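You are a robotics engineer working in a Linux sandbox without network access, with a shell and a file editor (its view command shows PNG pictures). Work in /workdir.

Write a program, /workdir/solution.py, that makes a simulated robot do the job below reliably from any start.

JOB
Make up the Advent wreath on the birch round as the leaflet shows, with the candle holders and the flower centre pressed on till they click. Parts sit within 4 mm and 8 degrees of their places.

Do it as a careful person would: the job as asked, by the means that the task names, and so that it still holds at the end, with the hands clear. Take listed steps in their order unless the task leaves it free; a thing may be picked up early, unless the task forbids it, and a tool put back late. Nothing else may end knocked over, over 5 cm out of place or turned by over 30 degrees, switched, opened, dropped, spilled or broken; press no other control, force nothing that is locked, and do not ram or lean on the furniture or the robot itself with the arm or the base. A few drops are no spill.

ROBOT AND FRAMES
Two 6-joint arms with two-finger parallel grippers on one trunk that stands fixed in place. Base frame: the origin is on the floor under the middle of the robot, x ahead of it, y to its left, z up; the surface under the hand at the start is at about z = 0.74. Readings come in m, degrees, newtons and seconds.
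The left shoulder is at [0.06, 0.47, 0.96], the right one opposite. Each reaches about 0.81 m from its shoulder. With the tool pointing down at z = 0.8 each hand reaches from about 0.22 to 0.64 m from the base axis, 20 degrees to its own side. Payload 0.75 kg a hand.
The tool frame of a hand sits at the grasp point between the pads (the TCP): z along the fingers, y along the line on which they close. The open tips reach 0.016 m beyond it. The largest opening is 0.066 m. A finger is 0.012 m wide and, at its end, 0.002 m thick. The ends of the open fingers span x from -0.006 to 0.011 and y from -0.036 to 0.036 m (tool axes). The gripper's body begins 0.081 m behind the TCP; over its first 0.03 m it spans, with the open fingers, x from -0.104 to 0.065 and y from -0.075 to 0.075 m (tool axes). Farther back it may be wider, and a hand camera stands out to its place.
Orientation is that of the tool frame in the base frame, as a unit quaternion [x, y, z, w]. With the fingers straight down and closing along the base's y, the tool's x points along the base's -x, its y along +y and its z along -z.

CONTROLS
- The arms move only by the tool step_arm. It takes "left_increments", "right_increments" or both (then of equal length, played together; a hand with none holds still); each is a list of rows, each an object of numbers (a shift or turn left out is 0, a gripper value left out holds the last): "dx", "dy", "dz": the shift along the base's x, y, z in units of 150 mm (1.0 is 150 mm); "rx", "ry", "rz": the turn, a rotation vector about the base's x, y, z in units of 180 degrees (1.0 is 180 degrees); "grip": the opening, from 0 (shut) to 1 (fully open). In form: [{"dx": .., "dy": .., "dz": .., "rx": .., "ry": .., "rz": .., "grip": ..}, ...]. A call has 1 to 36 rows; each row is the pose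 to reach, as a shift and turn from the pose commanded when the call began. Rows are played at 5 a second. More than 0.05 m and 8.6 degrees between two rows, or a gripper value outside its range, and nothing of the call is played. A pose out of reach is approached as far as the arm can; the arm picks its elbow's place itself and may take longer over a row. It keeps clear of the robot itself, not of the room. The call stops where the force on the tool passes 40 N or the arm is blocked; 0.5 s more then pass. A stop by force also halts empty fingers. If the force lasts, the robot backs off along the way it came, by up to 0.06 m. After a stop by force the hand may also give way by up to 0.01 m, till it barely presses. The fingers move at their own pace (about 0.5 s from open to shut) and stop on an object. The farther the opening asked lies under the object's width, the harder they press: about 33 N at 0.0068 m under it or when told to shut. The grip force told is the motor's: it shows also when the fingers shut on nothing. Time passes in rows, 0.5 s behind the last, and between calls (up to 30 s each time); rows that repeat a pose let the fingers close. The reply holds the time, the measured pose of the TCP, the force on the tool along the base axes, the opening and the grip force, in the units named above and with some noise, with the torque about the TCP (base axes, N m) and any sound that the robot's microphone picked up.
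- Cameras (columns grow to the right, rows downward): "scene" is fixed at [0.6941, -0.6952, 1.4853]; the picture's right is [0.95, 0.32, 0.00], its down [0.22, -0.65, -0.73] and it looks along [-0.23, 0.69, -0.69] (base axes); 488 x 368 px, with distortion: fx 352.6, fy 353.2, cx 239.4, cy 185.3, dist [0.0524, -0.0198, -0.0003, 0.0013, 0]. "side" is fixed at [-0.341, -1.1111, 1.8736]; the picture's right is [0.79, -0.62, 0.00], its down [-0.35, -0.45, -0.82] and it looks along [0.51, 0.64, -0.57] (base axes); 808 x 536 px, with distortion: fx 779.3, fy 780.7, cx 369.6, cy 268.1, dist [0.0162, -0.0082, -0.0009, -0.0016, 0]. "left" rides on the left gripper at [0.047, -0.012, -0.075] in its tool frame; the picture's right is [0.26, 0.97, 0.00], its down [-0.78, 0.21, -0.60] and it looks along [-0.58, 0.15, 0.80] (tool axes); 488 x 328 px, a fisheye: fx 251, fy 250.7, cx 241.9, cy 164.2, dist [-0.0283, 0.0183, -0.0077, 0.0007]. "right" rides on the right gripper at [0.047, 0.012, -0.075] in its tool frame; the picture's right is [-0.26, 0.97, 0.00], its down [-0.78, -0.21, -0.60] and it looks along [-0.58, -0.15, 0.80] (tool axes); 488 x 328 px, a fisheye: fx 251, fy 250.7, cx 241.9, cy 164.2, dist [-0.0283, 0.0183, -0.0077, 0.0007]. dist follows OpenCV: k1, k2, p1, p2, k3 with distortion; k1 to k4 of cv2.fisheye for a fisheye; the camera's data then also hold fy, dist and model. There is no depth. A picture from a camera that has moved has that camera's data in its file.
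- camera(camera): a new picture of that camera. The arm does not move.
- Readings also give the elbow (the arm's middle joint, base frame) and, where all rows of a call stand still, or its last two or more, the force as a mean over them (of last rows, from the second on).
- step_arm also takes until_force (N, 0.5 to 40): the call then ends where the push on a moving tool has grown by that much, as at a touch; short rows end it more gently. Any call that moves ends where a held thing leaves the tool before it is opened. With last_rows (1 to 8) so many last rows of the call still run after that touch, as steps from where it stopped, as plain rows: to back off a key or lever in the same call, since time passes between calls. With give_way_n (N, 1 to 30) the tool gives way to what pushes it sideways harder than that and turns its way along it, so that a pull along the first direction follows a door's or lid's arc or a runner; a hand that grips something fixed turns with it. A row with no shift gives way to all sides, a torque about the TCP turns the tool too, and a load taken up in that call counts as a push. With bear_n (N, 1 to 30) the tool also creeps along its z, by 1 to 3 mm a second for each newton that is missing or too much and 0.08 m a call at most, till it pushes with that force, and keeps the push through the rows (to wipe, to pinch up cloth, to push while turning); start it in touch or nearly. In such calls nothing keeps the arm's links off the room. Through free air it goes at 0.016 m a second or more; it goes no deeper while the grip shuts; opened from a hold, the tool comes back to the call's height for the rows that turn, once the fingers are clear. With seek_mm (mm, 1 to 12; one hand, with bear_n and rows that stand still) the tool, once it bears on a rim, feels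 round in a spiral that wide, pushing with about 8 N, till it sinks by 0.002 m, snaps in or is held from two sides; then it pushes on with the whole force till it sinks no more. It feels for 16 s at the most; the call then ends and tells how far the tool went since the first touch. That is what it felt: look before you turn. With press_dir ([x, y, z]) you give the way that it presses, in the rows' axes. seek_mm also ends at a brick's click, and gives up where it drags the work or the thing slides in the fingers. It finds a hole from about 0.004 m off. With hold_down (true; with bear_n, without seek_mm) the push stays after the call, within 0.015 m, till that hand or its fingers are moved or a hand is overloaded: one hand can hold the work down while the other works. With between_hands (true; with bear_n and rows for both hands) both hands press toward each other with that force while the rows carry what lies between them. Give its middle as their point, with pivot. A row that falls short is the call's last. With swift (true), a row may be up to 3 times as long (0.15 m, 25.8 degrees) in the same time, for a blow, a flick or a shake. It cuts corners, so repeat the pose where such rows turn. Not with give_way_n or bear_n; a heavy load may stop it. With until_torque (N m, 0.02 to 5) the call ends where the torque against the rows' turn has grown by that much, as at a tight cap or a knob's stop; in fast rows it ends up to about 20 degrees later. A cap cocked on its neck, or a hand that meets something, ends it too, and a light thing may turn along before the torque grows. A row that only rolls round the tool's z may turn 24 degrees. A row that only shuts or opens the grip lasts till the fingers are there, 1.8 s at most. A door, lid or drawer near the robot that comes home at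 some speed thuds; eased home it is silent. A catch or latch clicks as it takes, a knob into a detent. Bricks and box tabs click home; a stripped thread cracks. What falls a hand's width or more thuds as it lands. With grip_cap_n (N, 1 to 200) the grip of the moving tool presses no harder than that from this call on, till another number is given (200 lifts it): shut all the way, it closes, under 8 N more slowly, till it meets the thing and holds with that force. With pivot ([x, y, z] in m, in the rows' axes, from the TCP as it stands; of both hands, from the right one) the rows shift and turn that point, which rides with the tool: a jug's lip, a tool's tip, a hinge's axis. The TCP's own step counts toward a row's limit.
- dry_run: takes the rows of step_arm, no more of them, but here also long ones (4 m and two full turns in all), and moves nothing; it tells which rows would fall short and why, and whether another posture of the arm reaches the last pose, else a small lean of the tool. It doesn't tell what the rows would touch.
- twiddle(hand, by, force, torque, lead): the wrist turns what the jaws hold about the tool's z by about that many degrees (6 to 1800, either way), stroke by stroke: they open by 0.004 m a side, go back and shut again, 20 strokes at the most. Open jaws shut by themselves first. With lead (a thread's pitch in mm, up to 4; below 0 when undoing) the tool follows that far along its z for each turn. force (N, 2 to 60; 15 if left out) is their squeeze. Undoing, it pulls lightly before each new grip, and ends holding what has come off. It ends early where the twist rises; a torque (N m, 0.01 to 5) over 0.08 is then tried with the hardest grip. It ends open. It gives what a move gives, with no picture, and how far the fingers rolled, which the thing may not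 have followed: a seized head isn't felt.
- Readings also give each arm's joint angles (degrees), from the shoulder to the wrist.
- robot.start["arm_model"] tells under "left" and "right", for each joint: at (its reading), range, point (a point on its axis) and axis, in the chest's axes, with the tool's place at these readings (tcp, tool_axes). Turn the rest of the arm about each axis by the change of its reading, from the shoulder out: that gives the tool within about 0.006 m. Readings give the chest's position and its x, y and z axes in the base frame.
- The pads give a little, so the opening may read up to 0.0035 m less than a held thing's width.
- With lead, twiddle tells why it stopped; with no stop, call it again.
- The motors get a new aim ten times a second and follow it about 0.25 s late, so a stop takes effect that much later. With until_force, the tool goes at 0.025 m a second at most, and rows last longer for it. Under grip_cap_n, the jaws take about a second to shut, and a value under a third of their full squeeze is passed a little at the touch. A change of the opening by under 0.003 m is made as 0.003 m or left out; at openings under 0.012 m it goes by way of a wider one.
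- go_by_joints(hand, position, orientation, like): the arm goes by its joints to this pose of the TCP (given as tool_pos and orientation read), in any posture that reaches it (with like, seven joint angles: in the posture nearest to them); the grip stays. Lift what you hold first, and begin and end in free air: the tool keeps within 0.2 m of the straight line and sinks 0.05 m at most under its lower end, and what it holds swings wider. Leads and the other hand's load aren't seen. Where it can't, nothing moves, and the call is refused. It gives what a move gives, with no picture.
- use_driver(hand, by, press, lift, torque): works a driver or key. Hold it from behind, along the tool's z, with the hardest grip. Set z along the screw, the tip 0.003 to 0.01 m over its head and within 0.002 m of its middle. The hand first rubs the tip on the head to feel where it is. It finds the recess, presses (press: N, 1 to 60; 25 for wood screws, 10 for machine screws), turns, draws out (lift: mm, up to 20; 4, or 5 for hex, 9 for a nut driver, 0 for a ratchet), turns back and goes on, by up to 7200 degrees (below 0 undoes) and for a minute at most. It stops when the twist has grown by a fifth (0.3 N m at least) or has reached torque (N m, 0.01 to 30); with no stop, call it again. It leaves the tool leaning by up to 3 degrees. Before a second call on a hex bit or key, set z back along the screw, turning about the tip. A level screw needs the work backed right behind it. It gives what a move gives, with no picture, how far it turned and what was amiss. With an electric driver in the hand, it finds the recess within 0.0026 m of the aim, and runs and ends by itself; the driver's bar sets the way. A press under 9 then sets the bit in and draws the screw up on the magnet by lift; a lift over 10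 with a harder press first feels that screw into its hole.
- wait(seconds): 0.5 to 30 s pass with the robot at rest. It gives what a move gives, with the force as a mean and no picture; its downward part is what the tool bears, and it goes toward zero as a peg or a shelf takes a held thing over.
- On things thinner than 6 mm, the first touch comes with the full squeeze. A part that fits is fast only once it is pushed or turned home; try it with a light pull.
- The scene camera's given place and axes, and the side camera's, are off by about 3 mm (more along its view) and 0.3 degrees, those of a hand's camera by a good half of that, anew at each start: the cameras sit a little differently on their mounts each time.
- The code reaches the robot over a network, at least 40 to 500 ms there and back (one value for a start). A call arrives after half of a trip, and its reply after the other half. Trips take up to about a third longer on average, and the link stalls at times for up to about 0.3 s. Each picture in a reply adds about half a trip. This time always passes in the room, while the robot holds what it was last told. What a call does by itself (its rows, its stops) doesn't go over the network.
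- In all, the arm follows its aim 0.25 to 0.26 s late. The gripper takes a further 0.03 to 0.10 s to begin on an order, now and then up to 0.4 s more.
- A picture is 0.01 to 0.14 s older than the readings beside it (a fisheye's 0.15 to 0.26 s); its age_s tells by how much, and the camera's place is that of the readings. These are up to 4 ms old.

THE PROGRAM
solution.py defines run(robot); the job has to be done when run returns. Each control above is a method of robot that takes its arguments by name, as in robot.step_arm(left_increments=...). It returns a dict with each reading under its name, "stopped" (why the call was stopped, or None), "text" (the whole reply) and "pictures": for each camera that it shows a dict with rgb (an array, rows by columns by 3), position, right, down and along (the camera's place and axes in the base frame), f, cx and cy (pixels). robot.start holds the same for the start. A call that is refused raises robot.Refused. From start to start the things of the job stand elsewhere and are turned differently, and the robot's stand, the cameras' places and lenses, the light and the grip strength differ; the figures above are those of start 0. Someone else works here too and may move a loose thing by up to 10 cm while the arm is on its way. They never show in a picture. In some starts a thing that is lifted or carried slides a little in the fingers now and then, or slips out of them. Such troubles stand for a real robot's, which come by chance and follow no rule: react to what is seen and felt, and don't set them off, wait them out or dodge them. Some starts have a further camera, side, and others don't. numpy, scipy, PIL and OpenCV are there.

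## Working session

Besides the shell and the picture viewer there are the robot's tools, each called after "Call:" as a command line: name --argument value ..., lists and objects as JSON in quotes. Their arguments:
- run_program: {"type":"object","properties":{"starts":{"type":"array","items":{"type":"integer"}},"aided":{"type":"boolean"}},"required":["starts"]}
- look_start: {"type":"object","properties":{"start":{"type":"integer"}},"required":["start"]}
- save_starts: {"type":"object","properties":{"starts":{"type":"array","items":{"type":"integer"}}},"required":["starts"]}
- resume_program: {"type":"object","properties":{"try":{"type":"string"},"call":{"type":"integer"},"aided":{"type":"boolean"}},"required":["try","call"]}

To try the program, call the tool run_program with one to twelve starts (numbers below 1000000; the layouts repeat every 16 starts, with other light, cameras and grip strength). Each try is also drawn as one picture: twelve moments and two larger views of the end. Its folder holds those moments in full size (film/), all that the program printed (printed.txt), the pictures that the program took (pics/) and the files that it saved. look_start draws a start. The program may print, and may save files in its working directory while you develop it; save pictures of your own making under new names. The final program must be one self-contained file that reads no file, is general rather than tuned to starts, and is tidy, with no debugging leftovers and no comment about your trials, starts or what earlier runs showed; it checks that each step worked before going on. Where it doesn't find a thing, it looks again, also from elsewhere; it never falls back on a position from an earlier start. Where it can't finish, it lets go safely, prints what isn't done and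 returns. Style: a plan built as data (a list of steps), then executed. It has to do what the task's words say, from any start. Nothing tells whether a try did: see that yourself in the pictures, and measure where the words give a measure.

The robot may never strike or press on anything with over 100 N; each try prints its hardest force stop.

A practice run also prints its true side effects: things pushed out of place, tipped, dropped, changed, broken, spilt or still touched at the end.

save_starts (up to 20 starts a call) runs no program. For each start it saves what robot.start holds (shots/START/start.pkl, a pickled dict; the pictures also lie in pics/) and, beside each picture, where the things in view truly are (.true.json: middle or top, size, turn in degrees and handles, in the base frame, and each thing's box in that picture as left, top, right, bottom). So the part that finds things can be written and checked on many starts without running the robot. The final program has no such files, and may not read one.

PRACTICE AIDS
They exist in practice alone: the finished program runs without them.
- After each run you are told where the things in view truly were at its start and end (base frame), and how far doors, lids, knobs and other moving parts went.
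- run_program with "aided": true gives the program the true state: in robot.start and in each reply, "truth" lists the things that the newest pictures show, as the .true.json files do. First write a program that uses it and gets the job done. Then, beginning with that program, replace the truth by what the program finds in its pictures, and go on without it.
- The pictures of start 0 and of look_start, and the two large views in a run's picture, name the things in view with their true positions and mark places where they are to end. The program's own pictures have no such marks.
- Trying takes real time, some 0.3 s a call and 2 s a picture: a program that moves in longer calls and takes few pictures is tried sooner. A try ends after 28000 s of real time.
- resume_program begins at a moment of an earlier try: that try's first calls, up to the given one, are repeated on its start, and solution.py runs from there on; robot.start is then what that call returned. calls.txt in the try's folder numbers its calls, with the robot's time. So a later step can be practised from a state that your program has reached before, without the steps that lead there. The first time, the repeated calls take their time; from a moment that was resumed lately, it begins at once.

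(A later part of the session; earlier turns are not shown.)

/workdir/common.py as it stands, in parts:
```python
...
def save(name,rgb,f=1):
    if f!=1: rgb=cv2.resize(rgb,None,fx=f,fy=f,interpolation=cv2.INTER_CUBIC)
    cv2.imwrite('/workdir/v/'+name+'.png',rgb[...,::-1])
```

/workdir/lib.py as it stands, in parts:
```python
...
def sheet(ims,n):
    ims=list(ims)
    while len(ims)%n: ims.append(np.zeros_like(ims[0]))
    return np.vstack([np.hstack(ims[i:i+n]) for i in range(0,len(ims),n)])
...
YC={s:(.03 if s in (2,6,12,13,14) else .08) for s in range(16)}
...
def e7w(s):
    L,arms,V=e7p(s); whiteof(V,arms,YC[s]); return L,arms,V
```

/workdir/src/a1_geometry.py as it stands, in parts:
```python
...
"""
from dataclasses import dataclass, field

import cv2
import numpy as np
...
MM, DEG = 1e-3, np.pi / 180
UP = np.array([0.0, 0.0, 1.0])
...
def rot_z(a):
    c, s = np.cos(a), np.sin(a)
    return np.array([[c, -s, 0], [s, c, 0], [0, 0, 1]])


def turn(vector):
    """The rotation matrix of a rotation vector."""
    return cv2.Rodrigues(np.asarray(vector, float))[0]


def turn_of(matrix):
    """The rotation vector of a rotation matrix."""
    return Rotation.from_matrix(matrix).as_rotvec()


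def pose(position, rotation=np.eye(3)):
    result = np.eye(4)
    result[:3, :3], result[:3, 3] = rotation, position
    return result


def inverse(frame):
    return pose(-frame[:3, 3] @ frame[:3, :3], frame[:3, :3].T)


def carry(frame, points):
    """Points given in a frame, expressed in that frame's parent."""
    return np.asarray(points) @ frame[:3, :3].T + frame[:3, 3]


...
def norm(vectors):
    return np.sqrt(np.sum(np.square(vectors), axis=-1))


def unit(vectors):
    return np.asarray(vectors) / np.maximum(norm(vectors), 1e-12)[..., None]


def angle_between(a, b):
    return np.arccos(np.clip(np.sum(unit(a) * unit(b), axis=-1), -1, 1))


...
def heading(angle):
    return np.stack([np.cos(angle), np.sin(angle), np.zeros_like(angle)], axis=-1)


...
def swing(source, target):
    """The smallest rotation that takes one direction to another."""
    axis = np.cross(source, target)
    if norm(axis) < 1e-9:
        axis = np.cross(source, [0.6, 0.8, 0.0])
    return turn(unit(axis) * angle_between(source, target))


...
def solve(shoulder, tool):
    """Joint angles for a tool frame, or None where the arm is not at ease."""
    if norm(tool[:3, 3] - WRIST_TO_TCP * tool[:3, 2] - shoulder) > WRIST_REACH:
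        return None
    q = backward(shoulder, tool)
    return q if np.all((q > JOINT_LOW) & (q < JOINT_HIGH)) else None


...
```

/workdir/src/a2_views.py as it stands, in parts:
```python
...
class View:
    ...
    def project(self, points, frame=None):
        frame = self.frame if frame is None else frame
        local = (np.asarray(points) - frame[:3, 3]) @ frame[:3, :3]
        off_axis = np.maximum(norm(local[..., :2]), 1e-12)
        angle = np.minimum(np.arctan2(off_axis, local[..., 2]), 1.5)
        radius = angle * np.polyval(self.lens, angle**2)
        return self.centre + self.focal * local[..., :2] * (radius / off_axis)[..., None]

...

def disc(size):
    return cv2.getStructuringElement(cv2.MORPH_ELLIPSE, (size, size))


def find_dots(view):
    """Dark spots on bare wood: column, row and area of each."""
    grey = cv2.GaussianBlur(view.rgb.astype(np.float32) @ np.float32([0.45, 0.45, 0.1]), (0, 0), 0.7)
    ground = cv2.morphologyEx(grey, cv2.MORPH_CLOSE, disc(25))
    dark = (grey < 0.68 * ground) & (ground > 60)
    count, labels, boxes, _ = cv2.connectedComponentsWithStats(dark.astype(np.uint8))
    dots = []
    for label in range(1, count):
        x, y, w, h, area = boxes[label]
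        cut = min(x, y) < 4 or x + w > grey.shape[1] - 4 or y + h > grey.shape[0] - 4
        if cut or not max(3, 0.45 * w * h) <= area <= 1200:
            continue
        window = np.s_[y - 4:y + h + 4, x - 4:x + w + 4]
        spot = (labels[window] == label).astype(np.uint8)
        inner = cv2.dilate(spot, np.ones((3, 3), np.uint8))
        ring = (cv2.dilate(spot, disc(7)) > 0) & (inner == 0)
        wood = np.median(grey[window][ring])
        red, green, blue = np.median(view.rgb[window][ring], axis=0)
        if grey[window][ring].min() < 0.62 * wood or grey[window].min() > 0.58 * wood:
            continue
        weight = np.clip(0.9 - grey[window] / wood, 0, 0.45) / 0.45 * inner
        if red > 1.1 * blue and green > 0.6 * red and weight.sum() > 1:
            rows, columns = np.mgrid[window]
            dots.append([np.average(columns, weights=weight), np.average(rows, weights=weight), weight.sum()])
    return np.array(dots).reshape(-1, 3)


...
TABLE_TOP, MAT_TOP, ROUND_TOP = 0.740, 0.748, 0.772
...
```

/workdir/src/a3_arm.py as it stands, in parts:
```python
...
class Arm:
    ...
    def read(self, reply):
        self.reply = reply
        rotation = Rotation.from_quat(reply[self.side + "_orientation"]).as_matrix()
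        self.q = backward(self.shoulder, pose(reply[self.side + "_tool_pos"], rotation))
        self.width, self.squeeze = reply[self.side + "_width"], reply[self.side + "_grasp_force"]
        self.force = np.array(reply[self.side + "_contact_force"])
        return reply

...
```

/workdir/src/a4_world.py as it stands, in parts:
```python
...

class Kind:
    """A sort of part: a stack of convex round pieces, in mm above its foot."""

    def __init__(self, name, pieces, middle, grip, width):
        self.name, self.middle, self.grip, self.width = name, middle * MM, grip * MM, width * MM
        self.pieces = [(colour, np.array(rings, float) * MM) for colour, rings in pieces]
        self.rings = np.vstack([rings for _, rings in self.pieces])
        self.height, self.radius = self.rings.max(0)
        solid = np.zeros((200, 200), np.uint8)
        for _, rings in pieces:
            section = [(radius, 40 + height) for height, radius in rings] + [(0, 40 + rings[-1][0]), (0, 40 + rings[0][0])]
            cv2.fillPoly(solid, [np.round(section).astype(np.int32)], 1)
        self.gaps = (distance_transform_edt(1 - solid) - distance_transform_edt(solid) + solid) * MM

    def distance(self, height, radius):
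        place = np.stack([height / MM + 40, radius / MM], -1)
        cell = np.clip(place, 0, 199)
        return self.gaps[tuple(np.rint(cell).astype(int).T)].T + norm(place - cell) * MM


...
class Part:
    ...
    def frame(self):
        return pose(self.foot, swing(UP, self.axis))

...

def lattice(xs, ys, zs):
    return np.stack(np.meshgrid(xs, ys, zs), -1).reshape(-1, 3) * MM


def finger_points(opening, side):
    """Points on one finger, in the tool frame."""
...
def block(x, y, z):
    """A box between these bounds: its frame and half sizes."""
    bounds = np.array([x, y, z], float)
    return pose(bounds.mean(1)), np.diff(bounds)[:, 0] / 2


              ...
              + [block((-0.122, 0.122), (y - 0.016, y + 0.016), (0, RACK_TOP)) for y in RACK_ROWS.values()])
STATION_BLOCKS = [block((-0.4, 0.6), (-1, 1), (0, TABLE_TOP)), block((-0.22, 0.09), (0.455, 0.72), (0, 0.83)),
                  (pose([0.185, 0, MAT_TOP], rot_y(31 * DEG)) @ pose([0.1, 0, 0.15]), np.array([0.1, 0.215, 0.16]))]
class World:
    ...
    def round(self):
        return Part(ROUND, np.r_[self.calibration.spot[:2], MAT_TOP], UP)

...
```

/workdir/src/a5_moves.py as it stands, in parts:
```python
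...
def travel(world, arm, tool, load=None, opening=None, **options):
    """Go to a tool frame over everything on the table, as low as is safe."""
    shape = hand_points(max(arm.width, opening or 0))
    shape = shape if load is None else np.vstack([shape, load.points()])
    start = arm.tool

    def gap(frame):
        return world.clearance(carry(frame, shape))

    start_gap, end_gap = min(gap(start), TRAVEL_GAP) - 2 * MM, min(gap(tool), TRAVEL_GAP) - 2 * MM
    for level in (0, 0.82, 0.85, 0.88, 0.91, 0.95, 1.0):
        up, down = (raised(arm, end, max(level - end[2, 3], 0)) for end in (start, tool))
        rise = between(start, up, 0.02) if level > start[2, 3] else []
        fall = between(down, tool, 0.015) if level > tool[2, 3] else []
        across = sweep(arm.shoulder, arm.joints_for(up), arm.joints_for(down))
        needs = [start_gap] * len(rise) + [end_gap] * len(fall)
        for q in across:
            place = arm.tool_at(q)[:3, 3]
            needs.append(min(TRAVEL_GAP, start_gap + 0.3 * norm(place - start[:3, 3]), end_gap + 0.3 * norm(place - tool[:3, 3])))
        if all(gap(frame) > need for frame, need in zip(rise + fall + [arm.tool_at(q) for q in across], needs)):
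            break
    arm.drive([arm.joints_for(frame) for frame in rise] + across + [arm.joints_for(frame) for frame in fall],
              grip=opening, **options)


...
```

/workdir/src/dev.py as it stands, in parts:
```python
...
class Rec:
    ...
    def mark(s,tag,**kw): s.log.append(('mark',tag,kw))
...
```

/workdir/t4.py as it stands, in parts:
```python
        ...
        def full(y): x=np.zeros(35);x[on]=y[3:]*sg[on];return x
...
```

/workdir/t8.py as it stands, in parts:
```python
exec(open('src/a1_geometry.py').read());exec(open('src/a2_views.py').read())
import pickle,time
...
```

View /workdir/v/pins.png

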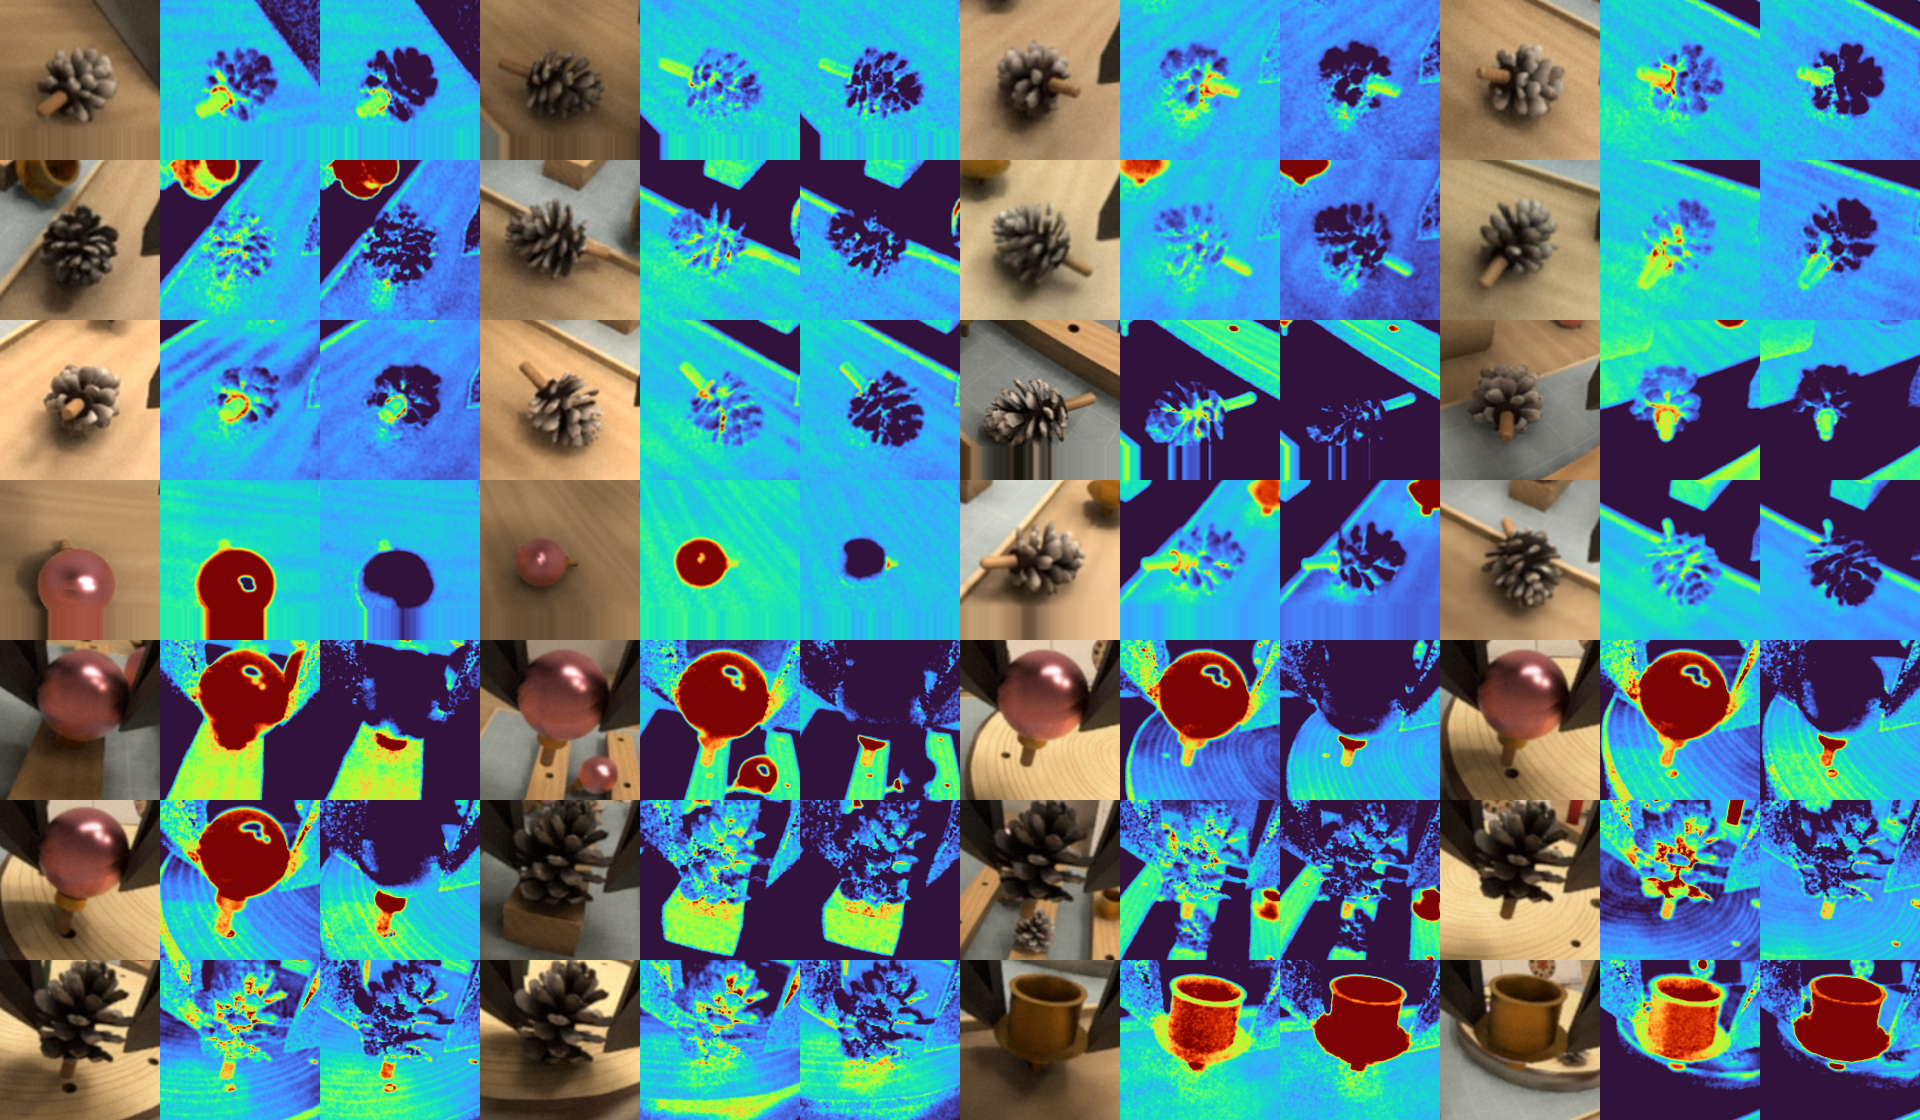

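```bash
cd /workdir && cp -r src src_old && python - <<'E'
import re
p='src/a1_geometry.py'; s=open(p).read()
s=s.replace("from dataclasses import dataclass, field\n","from dataclasses import dataclass\nfrom functools import cached_property\n")
open(p,'w').write(s)
p='src/a2_views.py'; s=open(p).read()
old=s[s.index("def disc(size):"):s.index("def find_dots(view):")]
new='''    @cached_property
    def tones(self):
        """Log red/green, log blue/green and log green, each against the mat's."""
        red, green, blue = cv2.split(np.log(blur(self.rgb, 0.7) + 6) - self.arm.white)
        return red - green, blue - green, green

    @cached_property
    def clear(self):
        """1 where neither a finger nor the lens hood is in the way."""
        mask = np.zeros(self.rgb.shape[:2], np.uint8)
        cv2.circle(mask, self.centre.astype(int).tolist(), 256, 1, -1)
        for side in (-1, 1):
            fill(mask, self.project(carry(self.tool, finger_points(self.width, side))), 0)
        return cv2.erode(mask, disc(5), borderValue=0).astype(np.float32)

    @cached_property
    def colours(self):
        """For each colour of the parts, from -1 (surely not) to 1 (surely)."""
        red, blue, green = self.tones
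        across, down = np.gradient(np.log(np.exp(green) + 0.1))
        a, b, c = (blur(product, 2.2) for product in (across * across, down * down, across * down))
        grain = np.sqrt(np.maximum((a + b) / 2 - np.hypot((a - b) / 2, c), 0))
        grain = np.log(cv2.medianBlur(np.clip(grain * 1275, 0, 255).astype(np.uint8), 13) / np.float32(1275) + 0.005)
        soft_red, soft_blue = blur(red, 1.5), blur(blue, 1.5)
        tests = {"green": [(-0.17 - red) / 0.1],
                 "red": [(red - 0.75) / 0.2, (blue + 0.7) / 0.15],
                 "pink": [(red - 0.39) / 0.08, (0.95 - red) / 0.1, (blue + 0.2 + 0.35 * red) / 0.1],
                 "brass": [(-0.6 - blue) / 0.15, (red - 0.05) / 0.1, (-blue - red) / 0.1],
                 "pin": [(red - blue - 0.6) / 0.15],
                 "scales": [(grain + 3.2) / 0.4, (soft_red - 0.07) / 0.04, (0.42 - soft_red) / 0.06, (soft_blue + 0.33) / 0.06]}
        colours = {name: np.clip(np.min(margins, axis=0), -1, 1) for name, margins in tests.items()}
        glint = (red > -0.03) & (blue > 0.03) & (green > -0.6) & (blur(colours["pink"], 6) > -0.8)
        colours["pink"] = np.maximum(colours["pink"], cv2.morphologyEx(colours["pink"], cv2.MORPH_CLOSE, disc(21)) * glint - ~glint)
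        return colours


def disc(size):
    return cv2.getStructuringElement(cv2.MORPH_ELLIPSE, (size, size))


def blur(image, sigma):
    return cv2.GaussianBlur(np.float32(image), (0, 0), sigma)


def fill(image, pixels, value):
    cv2.fillConvexPoly(image, cv2.convexHull(np.int32(np.clip(pixels, -2000, 2000) * 16)), value, shift=4)


def sample(image, pixels):
    """An image's values at a table of pixels; 0 outside it."""
    return cv2.remap(image, np.float32(pixels), None, cv2.INTER_LINEAR)


'''
s=s.replace("[..., None]\n\n\n"+old,"[..., None]\n\n"+new)
s=s.replace('grey = cv2.GaussianBlur(view.rgb.astype(np.float32) @ np.float32([0.45, 0.45, 0.1]), (0, 0), 0.7)','grey = blur(view.rgb @ np.float32([0.45, 0.45, 0.1]), 0.7)')
open(p,'w').write(s)

p='src/a4_world.py'; s=open(p).read()
old=s[s.index("class Kind:"):s.index("def lattice(")]
new='''def lathe(rings, count):
    """Points on circles about the z axis, each given by height and radius."""
    circle = heading(np.arange(count) * 2 * np.pi / count)
    return (rings[:, None, :1] * UP + rings[:, None, 1:] * circle).reshape(-1, 3)


class Kind:
    """A sort of part: convex round pieces as (height, radius) in mm above its foot, and any leaves."""

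    def __init__(self, name, pieces, middle, core, leaves=0, leaf=()):
        self.name, self.middle, self.core, self.leaves = name, middle * MM, core * MM, leaves
        self.colour, sections = pieces[-1][0], [np.array(rings, float) for _, rings in pieces]
        self.pieces = [(colour, lathe(rings * MM, 36)) for (colour, _), rings in zip(pieces, sections)]
        if leaves:
            blade = np.array([(x, side * y, 1.5) for x, y in leaf for side in (-1, 1)]) * MM
            self.pieces += [(self.colour, blade @ rot_z(2 * np.pi * k / leaves)) for k in range(leaves)]
            sections.append(np.array([(0, leaf[-1][0] / 2), (0, leaf[-1][0]), (2, leaf[-1][0])]))
        self.rings = np.vstack(sections) * MM
        self.hull = lathe(self.rings, 24 if leaves else 12)
        self.height, self.radius = self.rings.max(0)
        solid = np.zeros((200, 200), np.uint8)
        for rings in sections:
            fill(solid, np.vstack([rings[:, ::-1], rings[:, ::-1] * [0, 1]]) + [0, 40], 1)
        self.gaps = (distance_transform_edt(1 - solid) - distance_transform_edt(solid) + solid) * MM

    def distance(self, height, radius):
        place = np.stack([height / MM + 40, radius / MM], -1)
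        cell = np.clip(place, 0, 199)
        return self.gaps[tuple(np.rint(cell).astype(int).T)].T + norm(place - cell) * MM

    def at(self, middle, axis=UP, spin=0.0):
        return Part(self, pose(middle - self.middle * axis, swing(UP, axis) @ rot_z(spin)))


PIN = [(0, 2), (1.5, 3), (15, 3)]
BALL = [(38 - 17 * np.cos(a), 17 * np.sin(a)) for a in np.linspace(0, np.pi, 19)]
GREEN = Kind("green leaf whorl", [("green", [(0, 8), (12, 8)])], 2, 34, 6,
             [(0, 0), (20, 15), (31, 17), (41, 15), (51, 10), (58, 5.5), (64, 0)])
RED = Kind("red petal whorl", [("red", [(0, 8), (12, 8)])], 2, 30, 7,
           [(0, 0), (17, 13), (27, 14), (35, 12), (42, 8.5), (47, 4.5), (52, 0)])
CENTRE = Kind("flower centre", [("brass", [(0, 8), (15, 8), (18, 6)])], 8, 7.5)
HOLDER = Kind("candle holder", [("brass", [(0, 2.8), (2, 4), (15, 4)]), ("brass", [(14, 19), (16.5, 19)]),
                                ("brass", [(35, 13.8), (37, 13.8)]), ("brass", [(16, 13), (36, 13)])], 24, 13)
CONE = Kind("pine cone pick", [("pin", PIN), ("scales", [(14, 9), (19, 15), (26, 17), (35, 17), (45, 12), (54, 5)])], 33, 16)
BAUBLE = Kind("bauble pick", [("pin", PIN), ("brass", [(14, 6.3), (23, 6.3)]), ("pink", BALL)], 38, 17)
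CANDLE = Kind("red candle", [("red", [(0, 9.5), (1, 10.5), (80, 10.5), (90, 3)])], 45, 10)
ROUND = Kind("birch round", [("wood", [(0, 133), (24, 133)]), ("green", [(24, 3), (58, 3)])], 24, 133)


@dataclass(eq=False)
class Part:
    """A part with its frame: the origin is its foot and z is its axis."""
    kind: Kind
    frame: np.ndarray

    @property
    def foot(self):
        return self.frame[:3, 3]

    @property
    def axis(self):
        return self.frame[:3, 2]

    @property
    def middle(self):
        return self.foot + self.kind.middle * self.axis

    @property
    def tilt(self):
        return angle_between(self.axis, UP)

    @property
    def points(self):
        return carry(self.frame, self.kind.hull)

    def moved(self, frame):
        return Part(self.kind, frame @ self.frame)

    def changed(self, change):
        """The part shifted by change[:3] and turned about its middle by change[3:]."""
        return self.moved(pose(self.middle + change[:3], turn(change[3:])) @ pose(-self.middle))

    def change_from(self, other):
        return np.r_[self.middle - other.middle, turn_of(self.frame[:3, :3] @ other.frame[:3, :3].T)]

    def distance(self, points):
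        offset = points - self.foot
        height = offset @ self.axis
        return self.kind.distance(height, norm(offset - height[..., None] * self.axis))


'''
s=s.replace(old,new)
s=s.replace("block((-0.22, 0.09), (0.455, 0.72), (0, 0.83))","block((-0.174, 0.062), (0.463, 0.8), (0, 0.823))")
s=s.replace("return Part(ROUND, np.r_[self.calibration.spot[:2], MAT_TOP], UP)","return ROUND.at(self.calibration.middle)")
open(p,'w').write(s)
E
git mv 2>/dev/null; mv src/a5_moves.py src/a6_moves.py; sed -i 's/load.points()/load.points/' src/a6_moves.py
cat > src/a5_sight.py <<'E'


# ------------------------------------------------------------------- sight

def outline(view, part, spacing=3.0):
    """For each piece: its colour, points on its share of the silhouette, and their normals in the picture."""
    hulls = []
    for colour, points in part.kind.pieces:
        points = carry(part.frame, points)
        pixels = view.project(points)
        order = cv2.convexHull(np.float32(pixels), returnPoints=False)[:, 0]
        order = np.r_[order, order[0]]
        edges = np.diff(pixels[order], axis=0)
        hulls.append((colour, points[order], pixels[order[:-1]], edges, unit(edges[:, ::-1] * [1, -1])))
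    for colour, points, corners, edges, normals in hulls:
        way = np.r_[0, np.cumsum(norm(edges))]
        stops = np.arange(0, way[-1], spacing)
        rim = np.stack([np.interp(stops, way, axis) for axis in points.T], -1)
        pixels, free = view.project(rim), np.ones(len(rim), bool)
        for _, _, other, _, outward in hulls:
            if other is not corners:
                free &= (pixels @ outward.T - np.sum(other * outward, 1)).max(1) > 1.5
        if free.any():
            yield colour, rim[free], normals[np.searchsorted(way, stops[free], "right") - 1]


def trace(view, part, reach):
    """Outline points and normals, how far along these the picture has its edge, and how surely."""
    found, steps = [], np.arange(-2 * reach - 10, 2 * reach + 11) / 2
    for colour, points, normals in outline(view, part):
        lines = view.project(points)[:, None] + steps[:, None] * normals[:, None]
        own = cv2.blur(sample(view.colours[colour], lines), (9 if colour == "scales" else 5, 1))
        clear = cv2.erode(sample(view.clear, lines), np.ones((1, 5)))
        span = 5 if colour == "scales" else 3
        drop = np.clip(np.roll(own, span, 1) - np.roll(own, -span, 1), 0, 2) / 2
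        shades = sample(view.smooth, lines)
        sharp = norm(np.gradient(shades, axis=1)) / (norm(shades) + 40) / 0.03
        if colour == "pin":
            warmth = sample(view.tones[0] - view.tones[1], lines)
            drop = np.clip((np.roll(warmth, 3, 1) - np.roll(warmth, -3, 1)) / 0.15, 0.15 * (own > 0), 1)
        strength = drop if colour == "scales" else np.minimum(2 * drop, 1) * (sharp + 0.3 * drop)
        best = 10 + np.argmax((strength * np.exp(-0.5 * (steps / reach)**2))[:, 10:-10], 1)
        left, peak, right = (strength[np.arange(len(best)), best + k] for k in (-1, 0, 1))
        offset = steps[best] + 0.5 * np.clip((right - left) / (2 * np.maximum(2 * peak - left - right, 1e-6)), -1, 1)
        sure = np.minimum(peak * 2, 1) * clear[np.arange(len(best)), best] * clear[:, len(steps) // 2]
        noise = 0.6 + (1.5 * MM if colour == "scales" else 0) * view.focal[0] / norm(part.middle - view.eye)
        found.append(np.c_[points, normals, offset, sure, np.full(len(best), noise)])
    return np.vstack(found)


def doubt(shift, spin, frame=np.eye(4)):
    """The information in a guess that may be off by these shifts and turns along a frame's axes."""
    axes = np.kron(np.eye(2), frame[:3, :3])
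    return axes @ np.diag(np.r_[np.broadcast_to(shift, 3), np.broadcast_to(spin, 3)]**-2.0) @ axes.T


def fit(part, views, known, reaches=(10, 6, 4, 3, 2, 2), guess=None):
    """The part moved till its outline lies on the edges in the views."""
    guess = guess or part
    for reach in reaches:
        slopes, rows = [], []
        for view in views:
            found = trace(view, part, reach)
            points, normals = found[:, :3], found[:, 3:5]
            push = np.stack([np.sum((view.project(points + d) - view.project(points)) * normals, 1) / 1e-5
                             for d in np.eye(3) * 1e-5], -1)
            slopes.append(np.c_[push, np.cross(points - part.middle, push)])
            rows.append(found[:, 5:])
        slope, (offset, sure, noise) = np.vstack(slopes), np.vstack(rows).T
        change, astray = np.zeros(6), part.change_from(guess)
        for tolerance in (reach / 2, 1.5, 1.5):
            weighted = slope.T * sure / (1 + ((offset - slope @ change) / noise / tolerance)**2) / noise**2 / 3
            change = np.linalg.solve(known + weighted @ slope, weighted @ offset - known @ astray)
        part = part.changed(change)
    return part


def likeness(view, part):
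    """How well a part's pieces are filled with their colours, less the spill around; and the share in view."""
    pixels = [view.project(carry(part.frame, points)) for _, points in part.kind.pieces]
    labels = np.zeros(view.clear.shape, np.uint8)
    for label, piece in enumerate(pixels, 1):
        fill(labels, piece, label)
    inside = labels > 0
    around = (cv2.dilate(labels, disc(9)) > 0) & ~inside
    own = sum(np.sum((view.colours[colour] * view.clear)[labels == label])
              for label, (colour, _) in enumerate(part.kind.pieces, 1))
    spill = np.sum((np.maximum(view.colours[part.kind.colour], 0) * view.clear)[around])
    seen = view.clear[inside].sum()
    return (own - spill) / (seen + 20), seen / max(cv2.contourArea(cv2.convexHull(np.float32(np.vstack(pixels)))), seen, 1)
E
python - <<'E'
p='/workdir/src/a2_views.py'; s=open(p).read()
s=s.replace('''    @cached_property
    def tones(self):''','''    @cached_property
    def smooth(self):
        return blur(self.rgb, 0.7)

    @cached_property
    def tones(self):''').replace("np.log(blur(self.rgb, 0.7) + 6)","np.log(self.smooth + 6)")
open(p,'w').write(s)
E
cat >> lib.py <<'E'
KINDS={k.name:k for k in (GREEN,RED,HOLDER,CONE,BAUBLE,CANDLE)}
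def still(v,t): return any(u['name']==t['name'] and norm(np.array(u['centre'])-t['centre'])<.003 for u in v.truth)
def pairs(V):
    S=[v for v in V if v.mark and v.mark[0]=='close']
    return [(a.mark[1]['t'],[a,b]) for a,b in zip(S[::2],S[1::2]) if still(a,a.mark[1]['t']) and still(b,a.mark[1]['t'])]
def crop(v,parts,half=60,size=240,txt='',at=None):
    c=v.project(parts[0].middle if at is None else at); f=size/(2*half)
    im=cv2.warpAffine(v.rgb,np.array([[-f,0,size/2+f*c[0]],[0,-f,size/2+f*c[1]]]),(size,size),flags=cv2.INTER_CUBIC)
    for p,col in zip(parts,((0,255,0),(0,255,255),(255,255,255))):
        for _,P,_ in outline(v,p,1.5):
            for u in (c-v.project(P))*f+size/2: cv2.circle(im,tuple(np.round(u*8).astype(int).tolist()),4,col,-1,cv2.LINE_AA,3)
    cv2.putText(im,txt,(2,12),0,.45,(0,0,255),1); return im
E
cat > t35.py <<'E'
from lib import *
import time,sys
R={};ims={}
for s in range(16):
    L,arms,V=e7w(s)
    for t,vs in pairs(V):
        if t['tilt'] or t['centre'][1]>YC[s]+.39: continue
        k=KINDS[t['name']]; c=np.array(t['centre']); foot=c-UP*t['size'][2]/2
        if k is RED: foot=foot-.00257*heading(t['yaw']*DEG)
        p0=Part(k,pose(foot,rot_z(t['yaw']*DEG))); t0=time.time()
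        p=fit(p0,vs,doubt(.01,[.02,.02,.1]))
        dt=time.time()-t0
        rows=[]
        for v in vs:
            f=trace(v,p,3); loc=carry(inverse(p.frame),f[:,:3]); mm=f[:,5]*norm(p.middle-v.eye)/251/MM; rows.append(np.c_[loc/MM,mm,f[:,6],f[:,3:5]@unit(v.project(p.middle+p.axis*.001)-v.project(p.middle))])
        R.setdefault(k.name,[]).append((p.change_from(p0),np.vstack(rows),dt,[likeness(v,p)[0] for v in vs]))
        if len(ims.setdefault(k.name,[]))<8 and s%3==0: ims[k.name]+=[crop(v,[p],110 if k in(GREEN,RED,CANDLE) else 50) for v in vs]
for n,r in R.items():
    d=np.array([x[0] for x in r])/np.r_[[MM]*3,[DEG]*3]; print(n,len(r),'mean',d.mean(0),'sd',d.std(0),'dt %.2f'%np.mean([x[2] for x in r]),'like',np.percentile([x[3] for x in r],[0,10,50]))
    a=np.vstack([x[1] for x in r]); a=a[a[:,4]>.5]; k=KINDS[n]
    if k.leaves: 
        rr=norm(a[:,:2]); print('   ',' '.join('r%d:%.2f'%(h,np.median(a[abs(rr-h)<2,3])) for h in range(32,66,4) if (abs(rr-h)<2).sum()>20))
    else:
        for nm,m in (('side',abs(a[:,5])<.5),('up',a[:,5]>.7),('down',a[:,5]<-.7)):
            b=a[m]; st=3 if k is not CANDLE else 6; print('   ',nm,' '.join('%d:%.2f'%(h,np.median(b[abs(b[:,2]-h)<st/2,3])) for h in range(0,96,st) if (abs(b[:,2]-h)<st/2).sum()>15))
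save('fit',sheet(sum([(v+[v[0]*0]*8)[:8] for v in ims.values()],[]),8))
E
python t35.py
```

```text
red candle 16 mean [ 1.24  0.87  6.02  0.59 -1.02 -0.25] sd [2.28 2.   0.58 0.39 0.42 4.57] dt 0.06 like [0.62 0.63 0.66]
    side 0:-1.24 6:-0.96 12:-1.09 18:-0.79 24:-0.60 30:-0.35 36:-0.29 42:-0.36 48:-0.22 54:-0.22 60:-0.22 66:-0.24 72:-0.21 78:-0.31
    up 78:-0.39 84:-0.09 90:0.01
    down 0:-1.91
red petal whorl 16 mean [ 0.21  0.32  1.7   0.4  -0.76 -0.05] sd [2.47 2.57 0.61 0.22 0.43 0.32] dt 0.10 like [0.88 0.92 0.94]
    r32:0.65 r36:0.48 r40:0.36 r44:0.21 r48:0.29 r52:0.13
candle holder 24 mean [ 0.48 -0.18 -0.5   0.78  1.46  0.98] sd [2.36 1.54 0.77 0.89 0.74 1.35] dt 0.07 like [0.57 0.63 0.7 ]
    side 15:-0.26 18:-0.04 36:-0.56
    up 15:0.16 18:0.24 36:-0.77
    down 15:-1.34
bauble pick 29 mean [ 0.48  0.22 -1.    0.12 -0.16  0.48] sd [2.68 2.07 0.8  0.27 0.33 1.85] dt 0.08 like [0.62 0.66 0.73]
    side 0:-0.32 3:-0.27 6:-0.27 15:-0.76 33:-0.35 36:-0.33 39:-0.29 42:-0.25 45:-0.18
    up 48:-0.12 51:-0.10 54:-0.25
    down 0:-0.14 3:-0.26 15:-0.92 27:-0.39 30:-0.51
green leaf whorl 14 mean [ 0.16  0.5   2.04  0.28 -0.64 -0.02] sd [2.89 3.72 1.4  0.29 0.67 0.47] dt 0.10 like [0.83 0.9  0.93]
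    r36:0.17 r40:0.48 r44:0.38 r48:0.57 r52:0.33 r56:0.18 r60:0.09 r64:0.03
pine cone pick 21 mean [-0.4   0.5  -1.11  0.   -0.02 -0.03] sd [2.28 1.72 0.79 0.34 0.33 0.34] dt 0.07 like [0.49 0.59 0.74]
    side 18:0.28 21:0.51 24:0.45 27:0.44 30:0.56 33:0.56 36:0.02
    up 45:0.31 48:0.51 51:0.37 54:-0.59
    down 0:0.05 18:-0.42
```

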